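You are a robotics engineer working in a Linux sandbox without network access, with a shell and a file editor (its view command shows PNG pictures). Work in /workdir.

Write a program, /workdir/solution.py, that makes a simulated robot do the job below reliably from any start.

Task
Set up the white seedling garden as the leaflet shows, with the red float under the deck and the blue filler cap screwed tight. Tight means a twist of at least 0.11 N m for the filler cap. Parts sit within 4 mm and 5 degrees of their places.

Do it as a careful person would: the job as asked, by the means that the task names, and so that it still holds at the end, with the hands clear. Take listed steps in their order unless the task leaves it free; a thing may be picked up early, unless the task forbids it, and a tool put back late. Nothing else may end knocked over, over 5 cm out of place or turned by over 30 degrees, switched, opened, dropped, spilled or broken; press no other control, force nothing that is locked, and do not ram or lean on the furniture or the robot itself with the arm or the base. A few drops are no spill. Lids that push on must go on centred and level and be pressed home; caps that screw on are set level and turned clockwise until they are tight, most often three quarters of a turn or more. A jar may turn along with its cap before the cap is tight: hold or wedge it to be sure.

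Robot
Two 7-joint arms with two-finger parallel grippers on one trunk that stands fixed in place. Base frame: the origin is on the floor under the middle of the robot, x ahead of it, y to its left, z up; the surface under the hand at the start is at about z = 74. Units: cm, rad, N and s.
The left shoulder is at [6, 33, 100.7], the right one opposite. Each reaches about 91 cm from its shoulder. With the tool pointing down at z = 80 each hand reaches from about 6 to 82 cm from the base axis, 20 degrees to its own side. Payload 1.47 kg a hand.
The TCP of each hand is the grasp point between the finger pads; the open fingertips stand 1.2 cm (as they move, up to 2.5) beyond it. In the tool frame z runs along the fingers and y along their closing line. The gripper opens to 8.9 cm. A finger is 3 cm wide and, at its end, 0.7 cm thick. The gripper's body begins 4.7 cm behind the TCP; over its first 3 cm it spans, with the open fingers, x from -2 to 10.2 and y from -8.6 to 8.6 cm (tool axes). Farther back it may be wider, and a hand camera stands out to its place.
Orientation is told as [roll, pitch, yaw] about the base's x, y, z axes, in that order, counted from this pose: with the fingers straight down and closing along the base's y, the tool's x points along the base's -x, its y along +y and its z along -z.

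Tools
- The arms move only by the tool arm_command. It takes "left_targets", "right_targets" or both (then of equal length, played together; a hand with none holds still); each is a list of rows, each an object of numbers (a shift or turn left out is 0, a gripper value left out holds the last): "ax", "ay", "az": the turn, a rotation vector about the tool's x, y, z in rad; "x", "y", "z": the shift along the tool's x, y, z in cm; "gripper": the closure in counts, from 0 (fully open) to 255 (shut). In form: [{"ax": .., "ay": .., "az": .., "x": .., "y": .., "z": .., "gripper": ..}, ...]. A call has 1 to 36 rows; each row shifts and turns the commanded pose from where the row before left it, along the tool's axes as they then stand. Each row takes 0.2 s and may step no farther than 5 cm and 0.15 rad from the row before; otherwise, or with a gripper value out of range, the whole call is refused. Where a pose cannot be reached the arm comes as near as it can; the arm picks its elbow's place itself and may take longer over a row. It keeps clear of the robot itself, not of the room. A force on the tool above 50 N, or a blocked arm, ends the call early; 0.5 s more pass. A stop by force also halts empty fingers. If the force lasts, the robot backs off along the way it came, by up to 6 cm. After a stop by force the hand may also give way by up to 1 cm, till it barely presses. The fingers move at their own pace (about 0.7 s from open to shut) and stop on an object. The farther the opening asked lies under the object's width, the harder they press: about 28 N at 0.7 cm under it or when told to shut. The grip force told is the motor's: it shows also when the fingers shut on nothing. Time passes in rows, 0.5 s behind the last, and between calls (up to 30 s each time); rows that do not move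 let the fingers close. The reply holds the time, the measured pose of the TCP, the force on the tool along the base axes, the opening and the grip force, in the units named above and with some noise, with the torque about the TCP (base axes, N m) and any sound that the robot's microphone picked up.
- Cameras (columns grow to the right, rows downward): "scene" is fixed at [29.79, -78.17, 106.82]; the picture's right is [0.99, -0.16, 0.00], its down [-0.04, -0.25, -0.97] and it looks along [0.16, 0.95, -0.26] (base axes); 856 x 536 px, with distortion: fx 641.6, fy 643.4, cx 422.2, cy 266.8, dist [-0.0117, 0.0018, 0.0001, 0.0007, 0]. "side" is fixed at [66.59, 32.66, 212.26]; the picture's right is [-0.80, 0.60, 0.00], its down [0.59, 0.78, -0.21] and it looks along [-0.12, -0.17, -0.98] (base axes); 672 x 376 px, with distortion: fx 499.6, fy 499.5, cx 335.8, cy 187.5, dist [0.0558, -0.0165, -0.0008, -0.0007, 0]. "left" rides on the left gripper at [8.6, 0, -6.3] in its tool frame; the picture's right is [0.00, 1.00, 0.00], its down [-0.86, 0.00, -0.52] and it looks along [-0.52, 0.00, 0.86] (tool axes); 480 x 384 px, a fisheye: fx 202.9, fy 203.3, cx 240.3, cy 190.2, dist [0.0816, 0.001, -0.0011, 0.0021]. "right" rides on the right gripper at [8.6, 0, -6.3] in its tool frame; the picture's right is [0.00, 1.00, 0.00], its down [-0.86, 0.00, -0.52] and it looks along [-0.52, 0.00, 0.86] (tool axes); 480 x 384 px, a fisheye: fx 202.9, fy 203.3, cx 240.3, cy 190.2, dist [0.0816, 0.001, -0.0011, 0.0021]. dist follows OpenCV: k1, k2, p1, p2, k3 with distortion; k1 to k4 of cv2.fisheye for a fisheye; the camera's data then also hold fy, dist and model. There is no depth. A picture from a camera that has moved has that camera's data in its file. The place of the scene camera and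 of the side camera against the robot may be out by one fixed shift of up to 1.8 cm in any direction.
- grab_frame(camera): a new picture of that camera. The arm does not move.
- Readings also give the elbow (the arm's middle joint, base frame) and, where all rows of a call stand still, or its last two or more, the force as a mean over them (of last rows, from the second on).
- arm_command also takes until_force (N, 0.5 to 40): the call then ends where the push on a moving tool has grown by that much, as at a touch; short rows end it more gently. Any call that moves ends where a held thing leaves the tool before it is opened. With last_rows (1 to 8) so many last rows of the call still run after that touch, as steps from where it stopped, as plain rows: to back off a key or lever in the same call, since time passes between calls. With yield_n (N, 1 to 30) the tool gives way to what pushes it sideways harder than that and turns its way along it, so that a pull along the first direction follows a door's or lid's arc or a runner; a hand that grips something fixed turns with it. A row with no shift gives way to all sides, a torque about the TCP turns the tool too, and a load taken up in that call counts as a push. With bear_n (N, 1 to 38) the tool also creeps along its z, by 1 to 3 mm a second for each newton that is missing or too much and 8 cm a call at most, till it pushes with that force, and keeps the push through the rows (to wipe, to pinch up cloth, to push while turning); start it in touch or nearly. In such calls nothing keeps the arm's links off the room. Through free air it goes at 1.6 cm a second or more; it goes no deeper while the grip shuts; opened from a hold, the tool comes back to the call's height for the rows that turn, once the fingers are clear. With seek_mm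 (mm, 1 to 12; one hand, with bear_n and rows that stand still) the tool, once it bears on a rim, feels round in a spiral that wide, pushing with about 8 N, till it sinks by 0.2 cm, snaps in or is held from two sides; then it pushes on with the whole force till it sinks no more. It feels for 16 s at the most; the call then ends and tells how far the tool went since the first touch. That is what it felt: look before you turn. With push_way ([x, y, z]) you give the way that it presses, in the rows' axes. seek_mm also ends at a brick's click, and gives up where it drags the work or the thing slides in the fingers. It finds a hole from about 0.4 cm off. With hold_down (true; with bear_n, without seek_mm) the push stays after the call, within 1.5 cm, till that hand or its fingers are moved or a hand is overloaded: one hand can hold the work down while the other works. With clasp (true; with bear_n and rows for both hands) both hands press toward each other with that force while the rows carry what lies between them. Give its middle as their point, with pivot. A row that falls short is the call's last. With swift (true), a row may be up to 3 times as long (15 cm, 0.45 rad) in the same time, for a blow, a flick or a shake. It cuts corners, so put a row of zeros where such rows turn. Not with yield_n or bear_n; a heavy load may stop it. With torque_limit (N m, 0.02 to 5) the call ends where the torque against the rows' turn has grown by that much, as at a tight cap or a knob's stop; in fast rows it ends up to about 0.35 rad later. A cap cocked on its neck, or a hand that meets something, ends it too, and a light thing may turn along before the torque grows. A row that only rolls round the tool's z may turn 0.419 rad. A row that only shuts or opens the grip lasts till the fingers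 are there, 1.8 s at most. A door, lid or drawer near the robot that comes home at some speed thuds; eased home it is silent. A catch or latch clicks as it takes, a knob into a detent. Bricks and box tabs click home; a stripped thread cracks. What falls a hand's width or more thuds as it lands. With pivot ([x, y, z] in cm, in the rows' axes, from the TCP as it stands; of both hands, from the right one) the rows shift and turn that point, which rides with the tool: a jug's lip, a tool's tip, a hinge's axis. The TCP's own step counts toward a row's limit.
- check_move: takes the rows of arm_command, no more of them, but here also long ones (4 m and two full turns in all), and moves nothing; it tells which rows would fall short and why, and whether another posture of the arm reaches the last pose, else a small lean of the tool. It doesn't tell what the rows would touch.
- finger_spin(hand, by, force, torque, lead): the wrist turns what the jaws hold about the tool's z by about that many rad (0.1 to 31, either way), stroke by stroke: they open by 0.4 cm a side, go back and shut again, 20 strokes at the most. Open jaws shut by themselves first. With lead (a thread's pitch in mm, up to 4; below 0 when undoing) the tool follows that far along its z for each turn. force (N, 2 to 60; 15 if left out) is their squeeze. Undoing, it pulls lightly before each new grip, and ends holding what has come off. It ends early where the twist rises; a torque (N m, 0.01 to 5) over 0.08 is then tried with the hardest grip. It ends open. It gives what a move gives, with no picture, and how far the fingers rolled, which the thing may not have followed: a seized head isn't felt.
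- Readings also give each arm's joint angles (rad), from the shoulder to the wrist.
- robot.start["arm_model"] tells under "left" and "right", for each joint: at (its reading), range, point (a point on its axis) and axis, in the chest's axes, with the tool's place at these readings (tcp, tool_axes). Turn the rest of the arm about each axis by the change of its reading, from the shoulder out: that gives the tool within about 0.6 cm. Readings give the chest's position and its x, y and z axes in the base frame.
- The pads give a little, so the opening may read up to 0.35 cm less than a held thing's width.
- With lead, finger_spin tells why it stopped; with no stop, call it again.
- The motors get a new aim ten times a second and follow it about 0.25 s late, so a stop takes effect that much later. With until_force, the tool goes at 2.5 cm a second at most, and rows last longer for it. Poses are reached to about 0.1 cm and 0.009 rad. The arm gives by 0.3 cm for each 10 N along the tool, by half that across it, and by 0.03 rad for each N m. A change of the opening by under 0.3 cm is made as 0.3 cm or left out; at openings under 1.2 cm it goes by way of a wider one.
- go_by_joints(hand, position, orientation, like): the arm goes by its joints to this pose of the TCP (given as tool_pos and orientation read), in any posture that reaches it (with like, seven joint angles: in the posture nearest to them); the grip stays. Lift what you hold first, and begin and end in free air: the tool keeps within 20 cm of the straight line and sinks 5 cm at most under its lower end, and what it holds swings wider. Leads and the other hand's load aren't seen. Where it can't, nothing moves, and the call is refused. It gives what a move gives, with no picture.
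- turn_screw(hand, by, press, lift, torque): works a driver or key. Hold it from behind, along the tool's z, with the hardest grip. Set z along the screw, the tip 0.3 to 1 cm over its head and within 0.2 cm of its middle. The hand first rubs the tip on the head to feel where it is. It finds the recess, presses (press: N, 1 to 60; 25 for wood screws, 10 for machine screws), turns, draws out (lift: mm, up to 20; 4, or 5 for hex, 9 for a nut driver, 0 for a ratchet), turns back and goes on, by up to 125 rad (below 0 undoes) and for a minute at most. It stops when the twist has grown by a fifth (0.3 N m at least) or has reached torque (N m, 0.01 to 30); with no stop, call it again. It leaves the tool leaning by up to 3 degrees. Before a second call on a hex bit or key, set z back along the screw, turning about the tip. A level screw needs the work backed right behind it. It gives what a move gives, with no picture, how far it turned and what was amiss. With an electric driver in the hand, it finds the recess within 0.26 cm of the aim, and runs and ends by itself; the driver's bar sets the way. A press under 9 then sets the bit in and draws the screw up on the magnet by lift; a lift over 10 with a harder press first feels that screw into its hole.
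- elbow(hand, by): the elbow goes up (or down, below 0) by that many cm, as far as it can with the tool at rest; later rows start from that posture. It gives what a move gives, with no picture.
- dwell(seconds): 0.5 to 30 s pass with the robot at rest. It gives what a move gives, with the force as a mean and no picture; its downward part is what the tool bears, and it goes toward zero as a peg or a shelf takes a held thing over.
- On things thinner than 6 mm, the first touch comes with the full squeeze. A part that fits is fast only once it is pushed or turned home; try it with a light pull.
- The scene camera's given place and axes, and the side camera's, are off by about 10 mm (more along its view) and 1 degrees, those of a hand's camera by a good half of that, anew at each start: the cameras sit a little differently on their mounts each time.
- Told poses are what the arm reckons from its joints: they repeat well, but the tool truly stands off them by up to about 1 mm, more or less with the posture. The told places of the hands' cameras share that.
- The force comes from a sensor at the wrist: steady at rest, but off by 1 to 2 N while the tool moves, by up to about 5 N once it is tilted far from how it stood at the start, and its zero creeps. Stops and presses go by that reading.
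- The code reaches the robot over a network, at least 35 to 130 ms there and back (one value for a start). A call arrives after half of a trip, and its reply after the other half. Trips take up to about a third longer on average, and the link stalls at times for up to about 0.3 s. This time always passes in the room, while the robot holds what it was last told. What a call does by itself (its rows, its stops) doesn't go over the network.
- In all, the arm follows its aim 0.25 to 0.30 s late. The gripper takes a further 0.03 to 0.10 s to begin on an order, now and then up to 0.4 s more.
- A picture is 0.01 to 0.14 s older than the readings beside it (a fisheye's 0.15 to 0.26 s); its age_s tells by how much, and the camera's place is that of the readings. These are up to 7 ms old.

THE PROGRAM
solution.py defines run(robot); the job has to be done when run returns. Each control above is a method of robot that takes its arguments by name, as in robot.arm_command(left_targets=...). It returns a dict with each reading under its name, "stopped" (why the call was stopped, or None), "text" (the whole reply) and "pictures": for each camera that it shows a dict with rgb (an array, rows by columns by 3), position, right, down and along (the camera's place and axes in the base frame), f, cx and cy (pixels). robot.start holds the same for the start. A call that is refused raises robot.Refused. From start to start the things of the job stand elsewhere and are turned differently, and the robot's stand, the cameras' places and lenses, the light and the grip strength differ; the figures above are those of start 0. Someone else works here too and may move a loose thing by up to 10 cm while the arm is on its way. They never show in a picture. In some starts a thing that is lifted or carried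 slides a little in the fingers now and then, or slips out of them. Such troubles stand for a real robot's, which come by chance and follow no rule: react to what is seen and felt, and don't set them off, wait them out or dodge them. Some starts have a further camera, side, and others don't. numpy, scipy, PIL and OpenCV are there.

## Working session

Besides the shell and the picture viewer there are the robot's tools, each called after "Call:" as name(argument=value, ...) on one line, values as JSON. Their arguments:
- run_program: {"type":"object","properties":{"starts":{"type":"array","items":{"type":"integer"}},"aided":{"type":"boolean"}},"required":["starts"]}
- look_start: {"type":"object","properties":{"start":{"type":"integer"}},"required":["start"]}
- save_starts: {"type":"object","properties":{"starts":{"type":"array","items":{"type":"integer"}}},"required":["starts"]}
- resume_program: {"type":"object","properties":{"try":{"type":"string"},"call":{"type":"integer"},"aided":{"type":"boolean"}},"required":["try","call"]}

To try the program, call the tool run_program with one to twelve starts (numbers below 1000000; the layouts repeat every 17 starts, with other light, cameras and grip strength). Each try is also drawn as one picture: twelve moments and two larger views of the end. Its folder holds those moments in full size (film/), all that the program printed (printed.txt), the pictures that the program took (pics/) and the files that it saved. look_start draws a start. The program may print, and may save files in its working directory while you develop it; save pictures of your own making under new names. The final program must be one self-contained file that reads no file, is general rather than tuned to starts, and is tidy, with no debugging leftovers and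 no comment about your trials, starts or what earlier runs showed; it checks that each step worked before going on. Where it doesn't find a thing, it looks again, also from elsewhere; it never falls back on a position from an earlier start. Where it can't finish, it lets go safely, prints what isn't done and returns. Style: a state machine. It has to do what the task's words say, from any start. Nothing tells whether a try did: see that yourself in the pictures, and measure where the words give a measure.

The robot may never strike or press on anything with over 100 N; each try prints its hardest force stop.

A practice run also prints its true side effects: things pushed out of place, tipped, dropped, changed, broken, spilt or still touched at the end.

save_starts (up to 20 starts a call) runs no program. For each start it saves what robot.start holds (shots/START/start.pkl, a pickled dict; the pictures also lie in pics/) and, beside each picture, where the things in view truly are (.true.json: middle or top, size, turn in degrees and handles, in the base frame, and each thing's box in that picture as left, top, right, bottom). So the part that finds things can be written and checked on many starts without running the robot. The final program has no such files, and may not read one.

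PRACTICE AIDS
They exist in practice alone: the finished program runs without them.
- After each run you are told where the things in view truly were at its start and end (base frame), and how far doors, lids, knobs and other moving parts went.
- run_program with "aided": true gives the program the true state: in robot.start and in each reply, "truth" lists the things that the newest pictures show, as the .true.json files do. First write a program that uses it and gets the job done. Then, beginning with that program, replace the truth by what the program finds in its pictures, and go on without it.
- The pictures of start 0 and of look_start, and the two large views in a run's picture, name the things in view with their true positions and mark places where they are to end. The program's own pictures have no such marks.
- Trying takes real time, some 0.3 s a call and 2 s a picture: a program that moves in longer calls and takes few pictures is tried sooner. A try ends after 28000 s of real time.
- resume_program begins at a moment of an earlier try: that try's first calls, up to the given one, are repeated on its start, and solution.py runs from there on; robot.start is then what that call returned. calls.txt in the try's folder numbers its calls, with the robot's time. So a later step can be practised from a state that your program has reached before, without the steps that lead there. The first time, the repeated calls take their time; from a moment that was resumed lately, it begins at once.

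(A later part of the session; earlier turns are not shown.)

Call:
run_program(starts=[177,178,179,180,181,182,183,184], aided=true)

```text
start 177: the program ran to its end; ended at 1074 s after 798 calls; force stops 0; side effects: none; picture: runs/042_start177/film.png
truly, at the start (base frame, cm): garden tank middle [51.8, -9.8, 77.5], turned -86.0 degrees; level float middle [32.2, -36.8, 78.1], turned -26.0 degrees; garden deck middle [28.8, -13.9, 75.1], turned -89.0 degrees; net cup middle [23.2, 21.9, 76.5], turned -30.0 degrees; seedling plug middle [24.2, 7.1, 76.6], turned 22.0 degrees; clear dome middle [32.6, 12.7, 76.3], turned 173.0 degrees; kale marker middle [44.6, -37.8, 77.5], turned -84.0 degrees; net cup middle [47.0, 16.5, 76.5], turned -113.0 degrees; seedling plug middle [76.5, 18.6, 76.6], turned 75.0 degrees; clear dome middle [36.1, 24.0, 76.3], turned 157.0 degrees; basil marker middle [49.6, -37.3, 77.5], turned -84.0 degrees; net cup middle [52.5, 27.4, 76.5], turned 123.0 degrees; seedling plug middle [67.9, 28.3, 76.6], turned 134.0 degrees; clear dome middle [57.6, 35.9, 76.3], turned 8.0 degrees; chard marker middle [39.7, -38.3, 77.5], turned -84.0 degrees; lamp post middle [55.9, -33.9, 83.5], turned -84.0 degrees
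truly, at the end (base frame, cm): garden tank middle [51.9, -9.8, 77.5], turned -86.0 degrees; level float middle [52.3, 2.3, 78.7], turned 51.0 degrees; garden deck middle [51.8, -9.8, 81.1], turned -86.0 degrees; net cup middle [53.4, -16.6, 79.2], turned 154.0 degrees; seedling plug middle [52.4, -3.0, 79.7], turned 3.0 degrees; clear dome middle [52.4, -3.0, 83.1], turned 157.0 degrees; kale marker middle [47.6, -3.3, 83.0], turned -86.0 degrees; net cup middle [52.5, -3.0, 79.2], turned -124.0 degrees; seedling plug middle [52.8, -9.6, 79.7], turned 51.0 degrees; clear dome middle [52.8, -9.7, 83.1], turned 117.0 degrees; basil marker middle [48.1, -10.0, 83.0], turned -86.0 degrees; net cup middle [52.9, -9.7, 79.2], turned 102.0 degrees; seedling plug middle [53.3, -16.6, 79.7], turned 82.0 degrees; clear dome middle [53.3, -16.5, 83.1], turned -30.0 degrees; chard marker middle [48.5, -16.9, 83.0], turned -86.0 degrees; lamp post middle [52.9, -26.1, 85.5], turned -71.0 degrees
The garden is set up.

start 178: the program ran to its end; ended at 1207 s after 861 calls; force stops 0; side effects: none; picture: runs/042_start178/film.png
truly, at the start (base frame, cm): garden tank middle [64.6, -6.9, 77.5], turned -91.0 degrees; level float middle [46.4, -31.0, 78.1], turned 65.0 degrees; garden deck middle [42.3, -5.5, 75.1], turned -90.0 degrees; net cup middle [46.4, 18.4, 76.5], turned 6.0 degrees; seedling plug middle [45.0, 25.2, 76.6], turned 8.0 degrees; clear dome middle [42.7, 36.8, 76.3], turned -149.0 degrees; kale marker middle [57.0, -34.5, 77.5], turned -89.0 degrees; net cup middle [62.3, 21.5, 76.5], turned -140.0 degrees; seedling plug middle [39.1, 26.4, 76.6], turned -36.0 degrees; clear dome middle [78.3, 28.5, 76.3], turned 18.0 degrees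; basil marker middle [62.0, -34.4, 77.5], turned -89.0 degrees; net cup middle [51.5, 42.6, 76.5], turned -88.0 degrees; seedling plug middle [58.0, 34.1, 76.6], turned 71.0 degrees; clear dome middle [84.3, 37.8, 76.3], turned -96.0 degrees; chard marker middle [52.0, -34.5, 77.5], turned -89.0 degrees; lamp post middle [68.5, -31.5, 83.5], turned -89.0 degrees
truly, at the end (base frame, cm): garden tank middle [64.6, -6.9, 77.5], turned -91.0 degrees; level float middle [65.9, 5.2, 78.7], turned 70.0 degrees; garden deck middle [64.6, -6.9, 81.1], turned -90.0 degrees; net cup middle [65.8, -7.0, 79.2], turned 97.0 degrees; seedling plug middle [65.9, -0.2, 79.7], turned -6.0 degrees; clear dome middle [65.7, -13.8, 83.1], turned -134.0 degrees; kale marker middle [61.0, -0.1, 83.0], turned -90.0 degrees; net cup middle [65.9, -0.3, 79.2], turned -159.0 degrees; seedling plug middle [65.8, -7.1, 79.7], turned 39.0 degrees; clear dome middle [65.9, -0.3, 83.1], turned -12.0 degrees; basil marker middle [60.8, -6.9, 83.0], turned -90.0 degrees; net cup middle [65.7, -13.8, 79.2], turned 119.0 degrees; seedling plug middle [65.7, -13.8, 79.7], turned 159.0 degrees; clear dome middle [65.8, -7.0, 83.1], turned -143.0 degrees; chard marker middle [60.8, -13.6, 83.0], turned -90.0 degrees; lamp post middle [64.4, -23.2, 85.5], turned -71.0 degrees
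The garden is set up.

start 179: the program ran to its end; ended at 1167 s after 831 calls; force stops 0; side effects: none; picture: runs/042_start179/film.png
truly, at the start (base frame, cm): garden tank middle [56.8, -7.5, 77.5], turned -93.0 degrees; level float middle [30.8, -29.3, 78.1], turned 46.0 degrees; garden deck middle [34.5, -10.0, 75.1], turned -90.0 degrees; net cup middle [28.7, 16.0, 76.5], turned -47.0 degrees; seedling plug middle [32.5, 23.6, 76.6], turned -145.0 degrees; clear dome middle [47.9, 22.6, 76.3], turned -111.0 degrees; kale marker middle [49.0, -37.7, 77.5], turned -90.0 degrees; net cup middle [45.5, 14.0, 76.5], turned -90.0 degrees; seedling plug middle [37.1, 14.1, 76.6], turned -168.0 degrees; clear dome middle [47.8, 39.3, 76.3], turned -32.0 degrees; basil marker middle [54.0, -37.8, 77.5], turned -90.0 degrees; net cup middle [73.6, 33.3, 76.5], turned -16.0 degrees; seedling plug middle [55.4, 36.3, 76.6], turned -73.0 degrees; clear dome middle [58.0, 17.2, 76.3], turned 90.0 degrees; chard marker middle [44.0, -37.7, 77.5], turned -90.0 degrees; lamp post middle [60.6, -35.1, 83.5], turned -90.0 degrees
truly, at the end (base frame, cm): garden tank middle [56.8, -7.5, 77.5], turned -92.0 degrees; level float middle [58.5, 4.7, 78.7], turned 13.0 degrees; garden deck middle [56.8, -7.5, 81.1], turned -92.0 degrees; net cup middle [58.0, -7.6, 79.2], turned 14.0 degrees; seedling plug middle [58.1, -7.6, 79.7], turned -174.0 degrees; clear dome middle [58.1, -7.6, 83.1], turned -127.0 degrees; kale marker middle [53.3, -0.5, 83.0], turned -92.0 degrees; net cup middle [58.1, -0.7, 79.2], turned -77.0 degrees; seedling plug middle [58.2, -0.6, 79.7], turned -156.0 degrees; clear dome middle [57.6, -14.2, 83.1], turned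 147.0 degrees; basil marker middle [53.0, -7.3, 83.0], turned -92.0 degrees; net cup middle [57.7, -14.3, 79.2], turned -152.0 degrees; seedling plug middle [57.8, -14.3, 79.7], turned 149.0 degrees; clear dome middle [58.1, -0.7, 83.1], turned 73.0 degrees; chard marker middle [52.7, -14.1, 83.0], turned -92.0 degrees; lamp post middle [56.1, -23.8, 85.5], turned -77.0 degrees
The garden is set up.

start 180: the program ran to its end; ended at 1233 s after 870 calls; force stops 0; side effects: none; picture: runs/042_start180/film.png
truly, at the start (base frame, cm): garden tank middle [63.3, -11.2, 77.5], turned -84.0 degrees; level float middle [39.1, -40.2, 78.1], turned 135.0 degrees; garden deck middle [38.7, -7.1, 75.1], turned -89.0 degrees; net cup middle [35.3, 16.5, 76.5], turned 53.0 degrees; seedling plug middle [44.0, 14.4, 76.6], turned -88.0 degrees; clear dome middle [39.0, 36.0, 76.3], turned 127.0 degrees; kale marker middle [52.9, -38.5, 77.5], turned -80.0 degrees; net cup middle [49.1, 26.0, 76.5], turned -172.0 degrees; seedling plug middle [50.0, 33.7, 76.6], turned -68.0 degrees; clear dome middle [75.5, 34.4, 76.3], turned -46.0 degrees; basil marker middle [57.8, -37.6, 77.5], turned -80.0 degrees; net cup middle [58.0, 16.6, 76.5], turned 5.0 degrees; seedling plug middle [67.5, 21.0, 76.6], turned -15.0 degrees; clear dome middle [62.5, 28.3, 76.3], turned 39.0 degrees; chard marker middle [47.9, -39.4, 77.5], turned -80.0 degrees; lamp post middle [63.8, -33.8, 83.5], turned -80.0 degrees
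truly, at the end (base frame, cm): garden tank middle [64.3, -12.7, 77.5], turned -88.0 degrees; level float middle [65.2, -0.4, 78.7], turned 62.0 degrees; garden deck middle [64.4, -12.7, 81.1], turned -88.0 degrees; net cup middle [65.6, -12.6, 79.2], turned -71.0 degrees; seedling plug middle [65.7, -12.5, 79.7], turned -123.0 degrees; clear dome middle [65.6, -19.5, 83.1], turned 8.0 degrees; kale marker middle [60.4, -6.0, 83.0], turned -88.0 degrees; net cup middle [65.7, -19.5, 79.2], turned 40.0 degrees; seedling plug middle [65.7, -19.6, 79.7], turned 128.0 degrees; clear dome middle [65.6, -12.6, 83.1], turned -164.0 degrees; basil marker middle [60.6, -12.8, 83.0], turned -88.0 degrees; net cup middle [65.4, -5.8, 79.2], turned -15.0 degrees; seedling plug middle [65.4, -5.8, 79.7], turned -44.0 degrees; clear dome middle [65.4, -5.8, 83.1], turned -80.0 degrees; chard marker middle [60.7, -19.5, 83.0], turned -88.0 degrees; lamp post middle [64.8, -29.0, 85.5], turned -73.0 degrees
The garden is set up.

start 181: the program ran to its end; ended at 1363 s after 867 calls; force stops 0; side effects: none; picture: runs/042_start181/film.png
truly, at the start (base frame, cm): garden tank middle [68.5, 5.6, 77.5], turned -85.0 degrees; level float middle [47.8, -23.5, 78.1], turned -86.0 degrees; garden deck middle [44.0, 0.1, 75.1], turned 88.0 degrees; net cup middle [70.9, 29.7, 76.5], turned -70.0 degrees; seedling plug middle [65.7, 44.9, 76.6], turned 165.0 degrees; clear dome middle [51.2, 44.1, 76.3], turned 73.0 degrees; kale marker middle [58.6, -22.1, 77.5], turned -85.0 degrees; net cup middle [42.6, 28.0, 76.5], turned -80.0 degrees; seedling plug middle [44.4, 20.9, 76.6], turned -165.0 degrees; clear dome middle [41.3, 40.3, 76.3], turned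 61.0 degrees; basil marker middle [63.6, -21.7, 77.5], turned -85.0 degrees; net cup middle [72.4, 52.9, 76.5], turned 92.0 degrees; seedling plug middle [52.6, 32.2, 76.6], turned 17.0 degrees; clear dome middle [57.6, 52.4, 76.3], turned 107.0 degrees; chard marker middle [53.6, -22.6, 77.5], turned -85.0 degrees; lamp post middle [69.9, -18.5, 83.5], turned -85.0 degrees
truly, at the end (base frame, cm): garden tank middle [68.5, 5.6, 77.5], turned -85.0 degrees; level float middle [68.7, 17.9, 78.7], turned -66.0 degrees; garden deck middle [68.6, 5.7, 81.1], turned -85.0 degrees; net cup middle [69.1, 12.6, 79.2], turned -80.0 degrees; seedling plug middle [70.4, -0.9, 79.7], turned -101.0 degrees; clear dome middle [69.0, 12.7, 83.1], turned 37.0 degrees; kale marker middle [64.2, 12.1, 83.0], turned -85.0 degrees; net cup middle [69.8, 5.9, 79.2], turned 120.0 degrees; seedling plug middle [69.0, 12.6, 79.7], turned -147.0 degrees; clear dome middle [69.7, 5.9, 83.1], turned 125.0 degrees; basil marker middle [64.8, 5.3, 83.0], turned 95.0 degrees; net cup middle [70.4, -0.9, 79.2], turned 37.0 degrees; seedling plug middle [69.7, 5.9, 79.7], turned 126.0 degrees; clear dome middle [70.4, -1.0, 83.1], turned 97.0 degrees; chard marker middle [65.3, -1.5, 83.0], turned -85.0 degrees; lamp post middle [69.9, -10.6, 85.5], turned -85.0 degrees
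The garden is set up.

start 182: the program ran to its end; ended at 958 s after 537 calls; force stops 0; side effects: none; picture: runs/042_start182/film.png
truly, at the start (base frame, cm): garden tank middle [70.8, -5.7, 77.5], turned -91.0 degrees; level float middle [45.0, -33.5, 78.1], turned -44.0 degrees; garden deck middle [47.2, -5.0, 75.1], turned -89.0 degrees; net cup middle [51.3, 21.4, 76.5], turned -20.0 degrees; seedling plug middle [53.7, 39.5, 76.6], turned 63.0 degrees; clear dome middle [56.0, 31.7, 76.3], turned 50.0 degrees; kale marker middle [57.5, -32.8, 77.5], turned -80.0 degrees; net cup middle [88.8, 27.6, 76.5], turned -84.0 degrees; seedling plug middle [82.2, 21.1, 76.6], turned -158.0 degrees; clear dome middle [62.9, 42.1, 76.3], turned -177.0 degrees; basil marker middle [62.4, -31.9, 77.5], turned -80.0 degrees; net cup middle [69.2, 18.6, 76.5], turned 145.0 degrees; seedling plug middle [66.6, 28.4, 76.6], turned 19.0 degrees; clear dome middle [71.0, 40.9, 76.3], turned -152.0 degrees; chard marker middle [52.6, -33.7, 77.5], turned -80.0 degrees; lamp post middle [68.4, -28.1, 83.5], turned -80.0 degrees
truly, at the end (base frame, cm): garden tank middle [70.9, -5.8, 77.5], turned -91.0 degrees; level float middle [72.2, 6.4, 78.7], turned -90.0 degrees; garden deck middle [71.0, -5.7, 81.1], turned -91.0 degrees; net cup middle [72.2, -5.7, 79.2], turned 13.0 degrees; seedling plug middle [79.1, -4.3, 75.4], turned -49.0 degrees; clear dome middle [56.0, 31.7, 76.3], turned 50.0 degrees; kale marker middle [57.5, -32.8, 77.5], turned -80.0 degrees; net cup middle [72.0, -12.6, 79.2], turned -127.0 degrees; seedling plug middle [82.2, 21.1, 76.6], turned -158.0 degrees; clear dome middle [62.9, 42.1, 76.3], turned -177.0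 degrees; basil marker middle [62.4, -31.9, 77.5], turned -80.0 degrees; net cup middle [72.3, 1.2, 79.2], turned 89.0 degrees; seedling plug middle [66.6, 28.4, 76.6], turned 19.0 degrees; clear dome middle [71.0, 40.9, 76.3], turned -152.0 degrees; chard marker middle [52.6, -33.7, 77.5], turned -80.0 degrees; lamp post middle [68.4, -28.1, 83.5], turned -80.0 degrees
The plug is nowhere to be seen.

start 183: the program ran to its end; ended at 1616 s after 1019 calls; force stops 0; side effects: none; picture: runs/042_start183/film.png
truly, at the start (base frame, cm): garden tank middle [72.6, 2.5, 77.5], turned -85.0 degrees; level float middle [53.5, -24.4, 78.1], turned -87.0 degrees; garden deck middle [48.3, 3.7, 75.1], turned -88.0 degrees; net cup middle [47.2, 26.6, 76.5], turned -141.0 degrees; seedling plug middle [66.0, 41.0, 76.6], turned 90.0 degrees; clear dome middle [73.6, 41.1, 76.3], turned 150.0 degrees; kale marker middle [63.7, -23.1, 77.5], turned -93.0 degrees; net cup middle [46.6, 40.2, 76.5], turned 103.0 degrees; seedling plug middle [72.4, 33.2, 76.6], turned 74.0 degrees; clear dome middle [61.9, 32.3, 76.3], turned 98.0 degrees; basil marker middle [68.7, -23.4, 77.5], turned -93.0 degrees; net cup middle [71.1, 55.3, 76.5], turned 172.0 degrees; seedling plug middle [44.4, 49.4, 76.6], turned -149.0 degrees; clear dome middle [81.6, 42.7, 76.3], turned 95.0 degrees; chard marker middle [58.7, -22.8, 77.5], turned -93.0 degrees; lamp post middle [75.4, -21.1, 83.5], turned -93.0 degrees
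truly, at the end (base frame, cm): garden tank middle [72.4, 2.6, 77.5], turned -86.0 degrees; level float middle [72.7, 14.9, 78.7], turned -142.0 degrees; garden deck middle [72.3, 2.6, 81.1], turned -86.0 degrees; net cup middle [73.2, 9.6, 79.2], turned -169.0 degrees; seedling plug middle [73.6, 2.7, 79.7], turned 83.0 degrees; clear dome middle [73.5, 2.8, 83.1], turned 109.0 degrees; kale marker middle [68.1, 9.2, 83.0], turned -86.0 degrees; net cup middle [73.5, 2.8, 79.2], turned 109.0 degrees; seedling plug middle [73.1, 9.5, 79.7], turned 48.0 degrees; clear dome middle [73.1, 9.6, 83.1], turned 57.0 degrees; basil marker middle [68.6, 2.5, 83.0], turned 94.0 degrees; net cup middle [73.9, -4.0, 79.2], turned 112.0 degrees; seedling plug middle [74.0, -4.0, 79.7], turned -129.0 degrees; clear dome middle [73.8, -3.9, 83.1], turned 80.0 degrees; chard marker middle [69.0, -4.4, 83.0], turned -86.0 degrees; lamp post middle [73.5, -13.6, 85.5], turned 5.0 degrees
The garden is set up.

start 184: the program ran to its end; ended at 1297 s after 880 calls; force stops 0; side effects: none; picture: runs/042_start184/film.png
truly, at the start (base frame, cm): garden tank middle [67.0, -8.3, 77.5], turned -96.0 degrees; level float middle [49.6, -39.1, 78.1], turned -54.0 degrees; garden deck middle [43.4, -3.2, 75.1], turned -87.0 degrees; net cup middle [42.4, 19.5, 76.5], turned 170.0 degrees; seedling plug middle [88.9, 15.9, 76.6], turned -39.0 degrees; clear dome middle [50.6, 37.8, 76.3], turned -143.0 degrees; kale marker middle [59.8, -36.3, 77.5], turned -95.0 degrees; net cup middle [55.6, 27.1, 76.5], turned 86.0 degrees; seedling plug middle [47.0, 28.2, 76.6], turned 122.0 degrees; clear dome middle [60.5, 37.7, 76.3], turned 93.0 degrees; basil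 marker middle [64.7, -36.7, 77.5], turned -95.0 degrees; net cup middle [76.1, 15.9, 76.5], turned -85.0 degrees; seedling plug middle [55.4, 17.2, 76.6], turned -25.0 degrees; clear dome middle [79.9, 29.5, 76.3], turned 152.0 degrees; chard marker middle [54.8, -35.9, 77.5], turned -95.0 degrees; lamp post middle [71.5, -34.5, 83.5], turned -95.0 degrees
truly, at the end (base frame, cm): garden tank middle [67.4, -8.2, 77.5], turned -97.0 degrees; level float middle [70.0, 3.9, 78.7], turned -72.0 degrees; garden deck middle [67.4, -8.2, 81.1], turned -97.0 degrees; net cup middle [68.6, -8.3, 79.2], turned 63.0 degrees; seedling plug middle [68.6, -8.2, 79.7], turned -88.0 degrees; clear dome middle [67.9, -15.2, 83.1], turned 44.0 degrees; kale marker middle [64.5, -1.0, 83.0], turned -97.0 degrees; net cup middle [67.9, -15.1, 79.2], turned -37.0 degrees; seedling plug middle [67.9, -15.1, 79.7], turned -34.0 degrees; clear dome middle [68.6, -8.3, 83.1], turned -49.0 degrees; basil marker middle [63.7, -7.8, 83.0], turned -96.0 degrees; net cup middle [69.5, -1.6, 79.2], turned -95.0 degrees; seedling plug middle [69.4, -1.7, 79.7], turned 7.0 degrees; clear dome middle [69.5, -1.6, 83.1], turned 84.0 degrees; chard marker middle [62.8, -14.6, 83.0], turned -97.0 degrees; lamp post middle [65.4, -24.4, 85.5], turned -81.0 degrees
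The garden is set up.
```

```bash
cd /workdir && ./sum.py 042 | cut -c1-220; grep -l "leant\|hardest" runs/042_*/trace.txt; n=$(grep -n "APPROACH.*plug" runs/042_start182/trace.txt | head -1 | cut -d: -f1); sed -n "$n,\$p" runs/042_start182/trace.txt | cut -c1-190 | grep -v "^  go \|^  pic" | head -120
```

```text
== 042_start177
  0 SURV p1 : HOOK plan [] ['lamp bar', 'deck', 'green marker', 'plug in the middle', 'float']
  55 GRAS p18 float right tilt 0.00: HOOK slide float [0.75 0.01 0.61 0. -2.92 -0.05]
  71 AIM p19 float right tilt 0.00: fit float 0.46 27 d [-0.01 0.02 -0.01 -0.06 -0.06 0.] e [0.1 -0.7 0.7]
  71 AIM p19 float right tilt 0.00: SAY Setback: the float seems to have slid in the fingers
  74 EXAMINE float right tilt 0.00
  74 EXAM p22 float right tilt 0.00: fit float 0.54 119 d [0.27 0. 0.1 0.04 0.9 -0.] e [0.1 -0.3 0.6]
  112 GRAS p32 deck right tilt 0.15: HOOK slide deck [0.46 0.07 0.71 -0.03 -9.91 -0.08]
  127 AIM p33 deck right tilt 0.15: fit deck 0.38 75 d [-0.02 -0. 0.11 0.88 -2.51 -0.33] e [0. 0. 0.5]
  127 AIM p33 deck right tilt 0.15: SAY Setback: the deck seems to have slid in the fingers
  130 EXAMINE deck right tilt 0.15
  130 EXAM p36 deck right tilt 0.15: fit deck 0.24 196 d [0.14 -0. 0.14 0.14 -4.19 -0.44] e [0. -0. 0.5]
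  367 GRAS p78 plug middle left tilt 0.15: HOOK slide plug in the middle [-0.88 -0.06 0.38 -0.11 4.41 -0.]
  384 AIM p79 plug middle left tilt 0.15: fit plug 0.66 24 d [-0.06 0.01 -0.04 -0.01 -0.22 -0.] e [0.2 -0.4 0.4]
  384 AIM p80 plug middle left tilt 0.15: fit plug 0.64 46 d [-0.07 -0.01 -0.03 0.02 -0.22 0.] e [0.3 -0.4 0.5]
  539 GRAS p112 green marker right tilt 0.00: HOOK slide green marker [-0.88 0.02 0.59 0.05 -9.91 0.01]
  554 AIM p113 green marker right tilt 0.00: fit green marker 0.29 14 d [-0.09 0. -0.11 -0. -0.04 0.] e [1.3 -0.1 0.6]
  554 AIM p113 green marker right tilt 0.00: SAY Setback: the green marker seems to have slid in the fingers
  557 EXAMINE green marker right tilt 0.00
  557 EXAM p117 green marker right tilt 0.00: fit green marker 0.15 29 d [-0.11 0.01 -0.1 -0. -0.08 0.] e [1.3 -0. 0.6]
  731 GRAS p153 lamp bar right tilt 0.00: HOOK slide lamp bar [-0.75 0.07 0.85 -0.16 10.26 0.1]
  745 AIM p154 lamp bar right tilt 0.00: SAY Setback: the lamp bar seems to have slid in the fingers
  748 EXAMINE lamp bar right tilt 0.00
  761 AIM p159 lamp bar right tilt 0.00: SAY Setback: the lamp bar seems to have slid in the fingers
  764 EXAMINE lamp bar right tilt 0.00
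  797 FINI p168 lamp bar right tilt 0.00: SAY The garden is set up.
== 042_start178
  0 SURV p1 : HOOK plan [] ['deck', "post at the cap's end", 'plug in the middle', 'float', 'lamp bar']
  50 GRAS p18 float right tilt 0.15: HOOK slide float [0.47 0.02 0.38 0.17 10.6 0.04]
  66 AIM p19 float right tilt 0.15: fit float 0.21 10 d [0.01 0. 0. -0. 0.1 -0.] e [-1.4 0.1 0.2]
  66 AIM p19 float right tilt 0.15: SAY Setback: the float seems to have slid in the fingers
  69 EXAMINE float right tilt 0.15
  69 EXAM p22 float right tilt 0.15: fit float 0.09 19 d [0.01 -0.01 -0.04 0.03 0.02 0.] e [-1.4 0.1 0.2]
  81 PUT_DOWN float right tilt 0.15
  86 SEAR p28 float right tilt 0.15: PIN float True [40.87 14.86 78.09] lean 0.00 e [-0.1 -0.1 0.]
  154 GRAS p41 deck right tilt 0.15: HOOK slide deck [-0.32 -0. 0.44 0. -2.46 -0.]
  304 CHEC p60 net cup cap left tilt 0.30: DOUBT net cup 1
  411 GRAS p85 plug middle left tilt 0.15: HOOK slide plug in the middle [-0.11 0.01 0.6 0.03 -10.37 -0.07]
  428 AIM p86 plug middle left tilt 0.15: fit plug 0.17 7 d [-0. 0.01 -0. -0.01 -0.01 -0.] e [0.6 -0.6 0.5]
  428 AIM p86 plug middle left tilt 0.15: SAY Setback: the plug seems to have slid in the fingers
  431 EXAMINE plug middle left tilt 0.15
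  431 EXAM p90 plug middle left tilt 0.15: fit plug 0.18 33 d [-0.04 0.01 0.01 -0.01 -0.06 -0.] e [0.6 -0.6 0.5]
  454 CHEC p93 plug middle left tilt 0.15: DOUBT plug 1
  747 GRAS p152 post cap right tilt 0.00: HOOK slide post at the cap's end [-0.14 0.05 0.27 -0.17 2.46 0.11]
  784 DRAW lamp bar right tilt 0.00 DRAW
  801 GRAS p164 lamp bar right tilt 0.00: HOOK slide lamp bar [-0.51 -0.05 0.56 -0. -3.9 -0.]
  826 EXAMINE lamp bar right tilt 0.00
  860 FINI p175 lamp bar right tilt 0.00: SAY The garden is set up.
  lamp bar right tilt 0.00: 2 tries
== 042_start179
  0 SURV p1 : HOOK plan [] ['lamp bar', 'deck', 'filler cap', "plug at the cap's end", "post at the cap's end"]
  94 GRAS p28 deck right tilt 0.15: HOOK slide deck [0.34 -0.03 0.75 0.15 -7.39 -0.18]
  109 AIM p29 deck right tilt 0.15: fit deck 0.36 76 d [0.06 -0.04 0.4 0.11 -2.74 0.09] e [0.1 0.2 0.4]
  109 AIM p29 deck right tilt 0.15: SAY Setback: the deck seems to have slid in the fingers
  112 EXAMINE deck right tilt 0.15
  112 EXAM p32 deck right tilt 0.15: fit deck 0.26 207 d [0.14 -0.05 0.07 0.49 -4.49 -0.38] e [0.1 0.3 0.7]
  146 GRAS p40 filler cap right tilt 0.00: HOOK slide filler cap [0.51 -0. 0.13 0.06 0.69 0.]
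  161 AIM p41 filler cap right tilt 0.00: SAY Setback: the cap seems to have slid in the fingers
  164 EXAMINE filler cap right tilt 0.00
  351 GRAS p73 plug cap left tilt 0.15: HOOK slide plug at the cap's end [0.62 -0.04 0.46 -0.17 -5.5 0.02]
  368 AIM p74 plug cap left tilt 0.15: fit plug 0.65 27 d [0.04 0.05 0.02 -0.1 0.11 0.01] e [0.1 0.1 0.5]
  368 AIM p75 plug cap left tilt 0.15: fit plug 0.65 51 d [0.06 0.07 0.02 -0.13 0.15 0.02] e [0.1 0.1 0.5]
  484 GRAS p99 dome middle left tilt 0.00: SAY Setback: the dome isn't where it was
  492 SEAR p105 dome middle left tilt 0.00: PIN dome True [40.05 23.7 76.25] lean 0.00 e [-0. 0.1 0.]
  720 GRAS p148 post cap right tilt 0.00: HOOK slide post at the cap's end [0.82 -0.02 0.34 0.17 7.51 0.02]
  733 AIM p149 post cap right tilt 0.00: fit post 0.43 38 d [0.04 0.01 0.02 -0.1 0.13 -0.] e [1.2 1.1 0.2]
  733 AIM p149 post cap right tilt 0.00: SAY Setback: the post seems to have slid in the fingers
  736 EXAMINE post cap right tilt 0.00
  736 EXAM p153 post cap right tilt 0.00: fit post 0.30 122 d [0.07 -0.02 -0.01 -0.07 0.61 -0.] e [1.2 1. 0.3]
  780 GRAS p163 lamp bar right tilt 0.00: HOOK slide lamp bar [0.11 -0.06 0.46 -0. 5.21 0.01]
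  794 AIM p164 lamp bar right tilt 0.00: SAY Setback: the lamp bar seems to have slid in the fingers
  797 EXAMINE lamp bar right tilt 0.00
  830 FINI p173 lamp bar right tilt 0.00: SAY The garden is set up.
== 042_start180
  0 SURV p1 : HOOK plan [] ["plug at the float's end", "post at the cap's end", 'float', "net cup at the float's end", 'deck
  50 GRAS p18 float right tilt 0.00: HOOK slide float [-0.41 -0.01 0.78 -0.11 6.7 0.06]
  67 AIM p19 float right tilt 0.00: fit float 0.35 20 d [0.01 0.04 0. -0.06 0.04 0.] e [-0.1 -0.1 0.8]
  67 AIM p19 float right tilt 0.00: SAY Setback: the float seems to have slid in the fingers
  70 EXAMINE float right tilt 0.00
  70 EXAM p23 float right tilt 0.00: fit float 0.37 116 d [0.08 0.05 0.03 -0.04 0.4 0.] e [0. -0.1 0.7]
  112 GRAS p32 deck right tilt 0.15: SAY Setback: the deck isn't where it was
  117 SEAR p38 deck right tilt 0.15: PIN deck True [36.98 -1.56 74.75] lean 0.00 e [-0. -0.2 0.]
  146 GRAS p43 deck right tilt 0.15: HOOK slide deck [0.44 0.02 0.71 0.14 6.99 0.12]
  146 GRAS p43 deck right tilt 0.15: SAY Setback: the deck didn't come along
  159 SEAR p49 deck right tilt 0.15: PIN deck True [37.02 -1.55 74.75] lean 0.00 e [-0.1 -0.1 0.]
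  329 CHEC p73 net cup cap left tilt 0.38: DOUBT net cup 1
  372 GRAS p84 net cup float left tilt 0.00: HOOK slide net cup at the float's end [-0.61 -0.06 0.73 -0.11 7.91 0.01]
  386 AIM p85 net cup float left tilt 0.00: fit net cup 0.11 3 d [0.01 0.01 0.01 -0.01 0.01 0.] e [-0.5 -0.4 1.3]
  386 AIM p85 net cup float left tilt 0.00: SAY Setback: the net cup seems to have slid in the fingers
  389 EXAMINE net cup float left tilt 0.00
  389 EXAM p88 net cup float left tilt 0.00: fit net cup 0.27 40 d [-0.06 0.01 -0.09 -0. -0.07 0.] e [-0.5 -0.5 1.5]
  486 GRAS p108 plug float left tilt 0.15: HOOK slide plug at the float's end [0.34 0.05 0.22 -0.1 0.92 -0.11]
  500 AIM p109 plug float left tilt 0.15: SAY Setback: the plug seems to have slid in the fingers
  503 EXAMINE plug float left tilt 0.15
  779 GRAS p167 post cap right tilt 0.00: HOOK slide post at the cap's end [0.47 0.03 0.53 0.23 -9. -0.04]
  791 AIM p168 post cap right tilt 0.00: fit post 0.36 32 d [-0.03 0.03 -0.01 -0.04 -0.3 -0.] e [0.8 -0.3 0.4]
  791 AIM p168 post cap right tilt 0.00: SAY Setback: the post seems to have slid in the fingers
  794 EXAMINE post cap right tilt 0.00
  794 EXAM p171 post cap right tilt 0.00: fit post 0.34 99 d [0.04 0.04 0.04 -0.1 0.34 0.] e [0.9 -0.3 0.4]
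  869 FINI p186 lamp bar right tilt 0.00: SAY The garden is set up.
== 042_start181
  0 SURV p1 : HOOK plan [] ["dome at the float's end", 'net cup in the middle', "plug at the float's end", 'float', 'lamp ba
  52 GRAS p18 float left tilt 0.15: HOOK slide float [-0.86 0. 0.6 -0.06 2.18 -0.]
  68 AIM p19 float left tilt 0.15: fit float 0.72 33 d [-0.11 0.04 -0.05 -0.08 -0.57 -0.01] e [0.6 0.1 0.7]
  68 AIM p20 float left tilt 0.15: fit float 0.78 68 d [-0.12 0.04 -0.01 -0.08 -0.74 -0.01] e [0.6 0.1 0.7]
  245 GRAS p50 net cup middle left tilt 0.00: HOOK slide net cup in the middle [0.89 0. 0.13 0.01 6.42 0.13]
  261 AIM p51 net cup middle left tilt 0.00: fit net cup 0.03 1 d [0. -0. 0. 0. 0. 0.] e [-1. 0.6 0.2]
  261 AIM p51 net cup middle left tilt 0.00: SAY Setback: the net cup seems to have slid in the fingers
  264 EXAMINE net cup middle left tilt 0.00
  264 EXAM p54 net cup middle left tilt 0.00: fit net cup 0.15 25 d [0. -0. -0.01 -0. -0.02 0.] e [-0.9 0.5 0.2]
  289 GRAS p59 net cup float left tilt 0.00: SAY Setback: the net cup isn't where it was
  294 SEAR p65 net cup float left tilt 0.00: PIN net cup True [75.46 36.75 77.21] lean 0.00 e [-0. 0.1 0.]
  368 AIM p77 plug cap left tilt 0.15: SAY Setback: the plug seems to have slid in the fingers
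  371 EXAMINE plug cap left tilt 0.15
  425 GRAS p92 plug float left tilt 0.00: HOOK slide plug at the float's end [0.17 -0.01 0.22 0. 0. 0.]
  528 GRAS p112 dome float left tilt 0.00: HOOK slide dome at the float's end [0.84 -0.01 0.31 -0.06 7.51 -0.03]
  544 AIM p113 dome float left tilt 0.00: fit dome 0.49 40 d [-0.07 -0. -0.07 0. -0.12 0.] e [-0.1 -0.9 0.7]
  544 AIM p113 dome float left tilt 0.00: SAY Setback: the dome seems to have slid in the fingers
  547 EXAMINE dome float left tilt 0.00
  547 EXAM p116 dome float left tilt 0.00: fit dome 0.62 172 d [-0.04 -0.05 0.21 0.05 -0.04 0.] e [-0.2 -0.9 0.4]
  760 GRAS p160 lamp bar left tilt 0.15: HOOK slide lamp bar [0.65 -0. 0.55 -0. 2.29 -0.]
  775 AIM p162 lamp bar left tilt 0.15: SAY Setback: the lamp bar seems to have slid in the fingers
  781 EXAMINE lamp bar left tilt 0.15
  798 PUT_DOWN lamp bar left tilt 0.15
  803 SEAR p171 lamp bar left tilt 0.15: PIN lamp bar True [55.76 9.02 75.8] lean 0.00
  866 FINI p181 lamp bar left tilt 0.15: SAY The garden is set up.
== 042_start182
  0 SURV p1 : HOOK plan [] ['lamp bar', "plug at the cap's end", 'filler cap', 'green marker', "dome at the float's end"]
  94 GRAS p27 deck right tilt 0.15: SAY Setback: the deck isn't where it was
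  99 SEAR p33 deck right tilt 0.15: PIN deck True [45.48 -10.96 74.75] lean 0.00 e [0.2 0. -0.]
  168 GRAS p46 filler cap right tilt 0.15: HOOK slide filler cap [-0.87 0.04 0.08 0.06 -4.7 -0.01]
  182 AIM p47 filler cap right tilt 0.15: SAY Setback: the cap seems to have slid in the fingers
  185 EXAMINE filler cap right tilt 0.15
  321 CHEC p69 net cup middle left tilt 0.30: DOUBT net cup 1
  368 GRAS p82 plug cap left tilt 0.45: HOOK slide plug at the cap's end [0.09 -0.07 0.25 -0.04 6.7 0.11]
  385 AIM p83 plug cap left tilt 0.45: fit plug 0.14 7 d [0.04 0.02 0.03 -0.03 0.1 -0.01] e [-0.6 0.2 0.1]
  385 AIM p83 plug cap left tilt 0.45: SAY Setback: the plug seems to have slid in the fingers
  388 EXAMINE plug cap left tilt 0.45
  388 EXAM p84 plug cap left tilt 0.45: SAY Setback: the right arm was stopped, or lost its load, on its way
  393 SEAR p90 plug cap left tilt 0.45: PIN plug True [66.71 28.48 77.77] lean 0.00 e [0.1 0.1 0.]
  393 SEAR p93 plug cap left tilt 0.45: PIN plug True [82.21 21.1 77.77] lean 0.00 e [0. -0. 0.]
  393 SEAR p99 plug cap left tilt 0.45: PIN plug True [82.19 21.14 77.77] lean 0.00 e [-0. 0. 0.]
  393 SEAR p101 plug cap left tilt 0.45: PIN plug False [80.98 -3.74 75.55] lean 1.49 e [2. -0.6 0.1]
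  393 SEAR p107 plug cap left tilt 0.45: PIN plug False [63.03 -1.79 75.55] lean 1.49
  393 SEAR p110 plug cap left tilt 0.45: PIN plug False [63.98 -10.99 73.87] lean 1.55
  393 SEAR p120 plug cap left tilt 0.45: PIN plug False [70.4 7.8 75.55] lean 1.49
  393 SEAR p129 plug cap left tilt 0.45: PIN plug False [63.86 -14.64 73.87] lean 1.63
  393 SEAR p129 plug cap left tilt 0.45: SAY The plug is nowhere to be seen.
  536 FINI p129 plug cap left tilt 0.45: SAY Not done: plug at the float's end, plug in the middle, plug at the cap's end, dome at the float's end, dom
== 042_start183
  0 SURV p1 : HOOK plan [] ["post at the cap's end", 'filler cap', "plug at the cap's end", 'dome in the middle', 'lamp bar'
  134 GRAS p36 filler cap right tilt 0.30: HOOK slide filler cap [0.63 0.02 0.17 -0.06 9.11 -0.25]
  150 AIM p37 filler cap right tilt 0.30: SAY Setback: the cap seems to have slid in the fingers
  153 EXAMINE filler cap right tilt 0.30
  298 CHEC p58 net cup middle left tilt 0.30: DOUBT net cup 1
  348 GRAS p71 plug cap left tilt 0.38: HOOK slide plug at the cap's end [-0.01 0.04 0.46 -0.11 4.41 0.]
  348 GRAS p71 plug cap left tilt 0.38: SAY Setback: the fingers didn't close on the plug
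  360 SEAR p77 plug cap left tilt 0.38: PIN plug True [44.5 49.49 77.77] lean 0.00 e [-0.1 -0. 0.]
  513 GRAS p106 dome middle left tilt 0.30: HOOK slide dome in the middle [-0.06 0. 0.58 -0.25 8.59 0.09]
  528 AIM p107 dome middle left tilt 0.30: fit dome 0.35 29 d [0.06 -0.01 0.04 0.01 0.13 0.] e [-0.3 0.4 0.5]
  528 AIM p107 dome middle left tilt 0.30: SAY Setback: the dome seems to have slid in the fingers
  531 EXAMINE dome middle left tilt 0.30
  531 EXAM p111 dome middle left tilt 0.30: fit dome 0.18 61 d [-0.08 0.01 -0.08 -0.01 -0.17 -0.] e [-0.4 0.5 0.5]
  purple marker right tilt 0.15: 3 tries
  754 GRAS p155 post cap right tilt 0.15: HOOK slide post at the cap's end [0.48 -0.01 0.26 0.15 -6.42 0.1]
  766 AIM p156 post cap right tilt 0.15: SAY Setback: the post seems to have slid in the fingers
  769 EXAMINE post cap right tilt 0.15
  769 EXAM p159 post cap right tilt 0.15: fit post 0.79 66 d [0.02 -0.01 0.01 -0. 0.3 -0.] e [0.1 0.1 0.7]
  781 AIM p160 post cap right tilt 0.15: fit post 0.72 60 d [0.02 -0.05 0.01 0.15 0.23 0.03] e [0. 0.1 0.7]
  781 AIM p161 post cap right tilt 0.15: fit post 0.66 108 d [0.02 -0.05 0.01 0.17 0.2 0.03] e [-0. 0.1 0.7]
  791 EXAMINE post cap right tilt 0.15
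  861 SEAT p177 post cap right tilt 0.15: SAY Setback: the post at the cap's end doesn't go in
  866 EXAMINE post cap right tilt 0.15
  884 PUT_DOWN post cap right tilt 0.15
  889 SEAR p186 post cap right tilt 0.15: PIN post True [48.83 -1. 82.5] lean 0.00 e [-0.1 0.1 0.]
  post cap right tilt 0.15: 7 tries
  929 AIM p190 post cap right tilt 0.15: fit post 0.56 49 d [0.02 -0.05 0.01 0.14 0.18 0.02] e [0.1 0. 1.1]
  929 AIM p191 post cap right tilt 0.15: fit post 0.55 96 d [0.08 -0.06 0.03 0.14 0.89 0.01] e [0.2 0.2 1.1]
  939 EXAMINE post cap right tilt 0.15
  post cap right tilt 0.15: 2 tries
  983 GRAS p204 lamp bar left tilt 0.45: HOOK slide lamp bar [0.22 -0. 0.49 0.2 1.49 -0.05]
  1018 FINI p209 lamp bar left tilt 0.45: SAY The garden is set up.
== 042_start184
  0 SURV p1 : HOOK plan [] ['deck', 'lamp bar', 'float', 'filler cap', 'plug in the middle']
  50 GRAS p18 float right tilt 0.30: HOOK slide float [0.58 -0.01 0.76 0.09 7.1 0.14]
  61 CARR p18 float right tilt 0.30: ! [('heard', 'thud')]
  61 CARR p18 float right tilt 0.30: SAY Setback: the right arm was stopped, or lost its load, on its way
  69 SEAR p24 float right tilt 0.30: PIN float True [71.31 0.6 78.64] lean 0.00 e [0.1 0. -0.1]
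  133 GRAS p37 deck right tilt 0.15: HOOK slide deck [0.47 0. 0.66 0.06 -2.01 0.01]
  133 GRAS p37 deck right tilt 0.15: SAY Setback: the fingers didn't close on the deck
  145 SEAR p43 deck right tilt 0.15: PIN deck True [43.55 -3.2 74.75] lean 0.00 e [0.1 0. 0.]
  217 GRAS p56 filler cap right tilt 0.00: HOOK slide filler cap [-0.12 0.02 0.64 -0.1 -9.8 -0.12]
  231 AIM p57 filler cap right tilt 0.00: SAY Setback: the cap seems to have slid in the fingers
  234 EXAMINE filler cap right tilt 0.00
  316 GRAS p67 net cup cap left tilt 0.38: SAY Setback: the net cup isn't where it was
  321 SEAR p73 net cup cap left tilt 0.38: PIN net cup True [62.51 26.12 77.21] lean 0.00 e [0. 0. 0.]
  368 CHEC p79 net cup cap left tilt 0.38: DOUBT net cup 1
  477 GRAS p104 plug middle left tilt 0.69: HOOK slide plug in the middle [0.15 -0.01 0.38 -0.17 -4.81 -0.13]
  824 GRAS p174 lamp bar right tilt 0.00: HOOK slide lamp bar [-0.76 -0.01 0.36 -0.23 -1.66 0.06]
  849 EXAMINE lamp bar right tilt 0.00
  879 FINI p184 lamp bar right tilt 0.00: SAY The garden is set up.
  lamp bar right tilt 0.00: 2 tries
[364] APPROACH t=561 plug at the cap's end [53.77 39.51] left tilt 0.45
  arm  [64.1,-7.74,94.1] m[ 0.04 -0.03  0.01] F [0.5,0.8,0.2] T [-0.1,0.09,-0.03] w 4.92 g 0.0 el 17.62 3.7s 
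    fit plug 0.81 62 d [-0.05 -0.01  0.    0.    0.    0.02] e [0.  0.1 0. ]
[368] GRASP t=572
  arm  [54.09,39.01,88.55] m[ 0.    0.06 -0.01] F [-0.2,0.2,0.8] T [-0.07,-0.04,0.03] w 4.92 g 0.1 el 31.78 0.9s 
  arm {'until_force': 4.0} [54.03,38.99,84.57] m[-0.06  0.04  0.01] F [-0.1,0.2,1.1] T [-0.08,-0.03,0.03] w 4.92 g 0.0 el 31.68 2.3s 
    fit plug 0.81 120 d [0.03 0.03 0.   0.   0.   0.  ] e [0.1 0.  0. ]
  arm {'until_force': 4.0} [54.11,38.9,81.04] m[-0.01 -0.04 -0.02] F [-0.1,0.7,0.7] T [-0.12,-0.01,0.06] w 4.92 g 0.0 el 31.5 2.2s 
    fit plug 0.80 175 d [ 0.01  0.01  0.    0.    0.   -0.  ] e [0.1 0.  0. ]
  arm  [54.12,38.89,81.08] m[-0.01 -0.05  0.02] F [0.0,0.7,0.7] T [-0.13,0.0,0.07] w 4.92 g 0.0 el 31.5 1.0s 
  arm {'until_force': 3} [54.26,38.78,81.29] m[0.07 0.02 0.04] F [0.0,0.5,0.3] T [-0.07,0.0,0.03] w 4.92 g 0.1 el 32.4 1.0s 
HOOK slide plug at the cap's end [ 0.09 -0.07  0.25 -0.04  6.7   0.11]
  arm  [54.22,38.8,81.26] m[0.03 0.04 0.01] F [-0.1,0.6,0.4] T [-0.11,-0.01,0.04] w 3.12 g 28.0 el 32.4 1.0s 
  arm  [54.18,38.8,90.33] m[-0.04  0.    0.07] F [0.0,0.5,0.4] T [-0.08,0.0,0.04] w 3.12 g 28.1 el 32.49 1.4s 
[379] CARRY t=584
[385] AIM t=592
    fit plug 0.14 7 d [ 0.04  0.02  0.03 -0.03  0.1  -0.01] e [-0.6  0.2  0.1]
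    best plug 0.68 43 d [-0.68 -0.04  1.85  0.07  4.78  0.02] lean 0.08 e [-0.2 -0.  -1.8]
SAY Setback: the plug seems to have slid in the fingers
[387] RECOVER t=593
  arm {'until_force': 8} [71.54,-12.07,94.73] m[ 0.02  0.03 -0.02] F [0.8,0.6,-0.5] T [-0.07,0.12,-0.08] w 3.12 g 27.6 el 17.61 2.0s 
[388] EXAMINE t=595
SAY Setback: the right arm was stopped, or lost its load, on its way
[391] RECOVER t=599
  arm  [71.56,-12.04,94.78] m[0.04 0.06 0.03] F [0.9,0.3,-0.4] T [-0.04,0.12,-0.07] w 4.16 g 0.0 el 17.61 1.2s 
  arm {'until_force': 8} [71.51,-11.99,101.0] m[-0.05  0.05 -1.78] F [1.0,0.4,-0.4] T [-0.05,0.13,-0.08] w 4.16 g 0.0 el 16.79 3.1s 
[393] CHOOSE t=603
[393] SEARCH t=603
  arm  [68.6,0.56,94.53] m[0.05 0.01 0.05] F [0.6,0.5,0.4] T [-0.05,0.1,-0.02] w 7.96 g 0.2 el 22.81 1.3s 
    best plug 0.00 0 d [ 42.28 -35.3  -19.9   -0.12  -0.17 150.65] lean 0.00
    best plug 0.00 0 d [  0.27   0.43 -17.22  -3.47  -7.16 119.79] lean 0.11
    find plug lean 0.0 z 74 6[65.7 26.4]
    find plug lean 3.1 z 79 10[81.4 20.5] 4[65.8 26.8]
    best plug 0.80 146 d [ 1.69  3.51 -1.48  0.33  0.38 12.29] lean 0.01 e [0.1 0.1 0. ]
    best plug 0.81 166 d [-0.01 -0.01 -0.02 -0.28 -0.42  2.  ] lean 0.00 e [0.1 0.1 0. ]
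    PIN plug True [66.71 28.48 77.77] lean 0.00  e [0.1 0.1 0. ]
    best plug 0.82 138 d [  2.27   2.12  -1.3    0.82  -0.47 -32.12] lean 0.02 e [ 0.  -0.   0.2]
    best plug 0.92 251 d [-0.02  0.02 -0.2  -0.65  0.66  0.96] lean 0.00 e [ 0. -0.  0.]
    PIN plug True [82.21 21.1  77.77] lean 0.00  e [ 0. -0.  0.]
    best plug 0.24 8 d [ 10.4   11.6    5.47 -84.03 145.6    1.44] lean 0.21
    best plug 0.00 0 d [  -6.09  -39.47    2.53  127.46 -125.96   -4.64] lean 0.05
    find plug lean 0.0 z 74 112[82.1 21. ]
    find plug lean 1.5 z 75 6[81.3 -7.4] 4[76.4 -4.3]
    find plug lean 3.1 z 79 13[65.9 27.3] 7[80.2 19.7]
    best plug 0.70 161 d [ -1.87   1.32   4.83  58.85 156.98  -4.58] lean 0.22 e [-0.6 -0.4  0.3]
    best plug 0.94 247 d [ 0.77  0.58 -0.25 -6.99 10.58 -2.65] lean 0.00 e [-0.  0.  0.]
    PIN plug True [82.19 21.14 77.77] lean 0.00  e [-0.  0.  0.]
    best plug 0.55 82 d [ 0.05 -0.25 -0.03 -2.54  2.53 -0.  ] lean 1.53 e [ 2.2 -0.6 -0.1]
    best plug 0.55 79 d [-0.16 -0.03  0.22  2.5   0.45  1.79] lean 1.49 e [ 2.  -0.6  0.1]
    PIN plug False [80.98 -3.74 75.55] lean 1.49  e [ 2.  -0.6  0.1]
    best plug 0.00 0 d [ -1.86  44.21 -22.1   43.6  -75.16 -49.19] lean 0.03
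    best plug 0.00 0 d [ -1.8   -8.32  -4.38  64.03 -63.53 -74.16] lean 0.06
    find plug lean 1.5 z 75 12[63.6 -2.2] 11[ 63.5 -10.7]
    best plug 0.42 104 d [ -1.05  -1.02  -3.35 -10.89   2.1  -93.63] lean 1.64
    best plug 0.40 106 d [  0.14   0.66  -0.23 -15.75 -92.9   -3.32] lean 1.49
    PIN plug False [63.03 -1.79 75.55] lean 1.49 
    best plug 0.50 134 d [  1.17   0.38  -3.65  -3.47   2.14 -45.85] lean 1.55
    best plug 0.41 100 d [ -1.03   0.19   1.68  -8.89 -45.16  -0.19] lean 1.49
    PIN plug False [ 63.98 -10.99  73.87] lean 1.55 
    best plug 0.00 0 d [ -2.61 -16.55 -45.97 -34.47 -78.34  20.73] lean 0.20
    best plug 0.00 0 d [ -2.91   7.94   4.38  -7.57 -85.72   0.69] lean 0.09
    find plug lean 1.5 z 75 13[76.1 -2.2]
    find plug lean 3.1 z 79 55[82.4 21.4]
    best plug 0.00 0 d [ -1.24  42.59 -23.27  45.62 -73.08 -46.76] lean 0.07
    best plug 0.00 0 d [ -1.92 -10.09  -4.15  65.32 -60.5  -71.84] lean 0.08
    find plug lean 1.5 z 75 39[81.6 -7.2] 15[76.3 -2.2]
    find plug lean 3.1 z 79 12[69.2  9.3] 5[81.9 20.9]
    best plug 0.51 41 d [-0.36 -0.07 -0.4   1.34  5.82  0.  ] lean 3.04
    best plug 0.49 63 d [  1.26  -1.38  -0.28 -49.1  -91.24 -40.63] lean 1.49
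    PIN plug False [70.4   7.8  75.55] lean 1.49 
    best plug 0.00 0 d [  27.39   18.91    3.61   89.59 -155.24   -1.13] lean 0.02
    best plug 0.00 0 d [  10.12  -33.18    2.38  123.41 -121.96   -1.75] lean 0.12
    find plug lean 1.5 z 75 23[81.4 -7.9] 18[81.7  0.2] 12[76.5 -4.4]
    best plug 0.00 0 d [ -2.58 -15.88 -41.35 -29.08 -79.8   30.82] lean 0.04
    best plug 0.00 0 d [ -0.89   9.88   7.68  -6.89 -83.63   5.8 ] lean 0.03
    find plug lean 1.5 z 75 5[81.4 -7.9] 3[63.3 -7.6]
    best plug 0.46 127 d [   1.39    1.31    3.08  -11.92   -1.31 -138.57] lean 1.63
    best plug 0.36 96 d [  -1.06    1.26    1.68  -19.24 -137.76   -1.21] lean 1.49
    PIN plug False [ 63.86 -14.64  73.87] lean 1.63 
SAY The plug is nowhere to be seen.
[536] FINISH t=952
SAY Not done: plug at the float's end, plug in the middle, plug at the cap's end, dome at the float's end, dome in the middle, dome at the cap's end, green marker, purple marker, yellow mark
cpu 144.012321846
```

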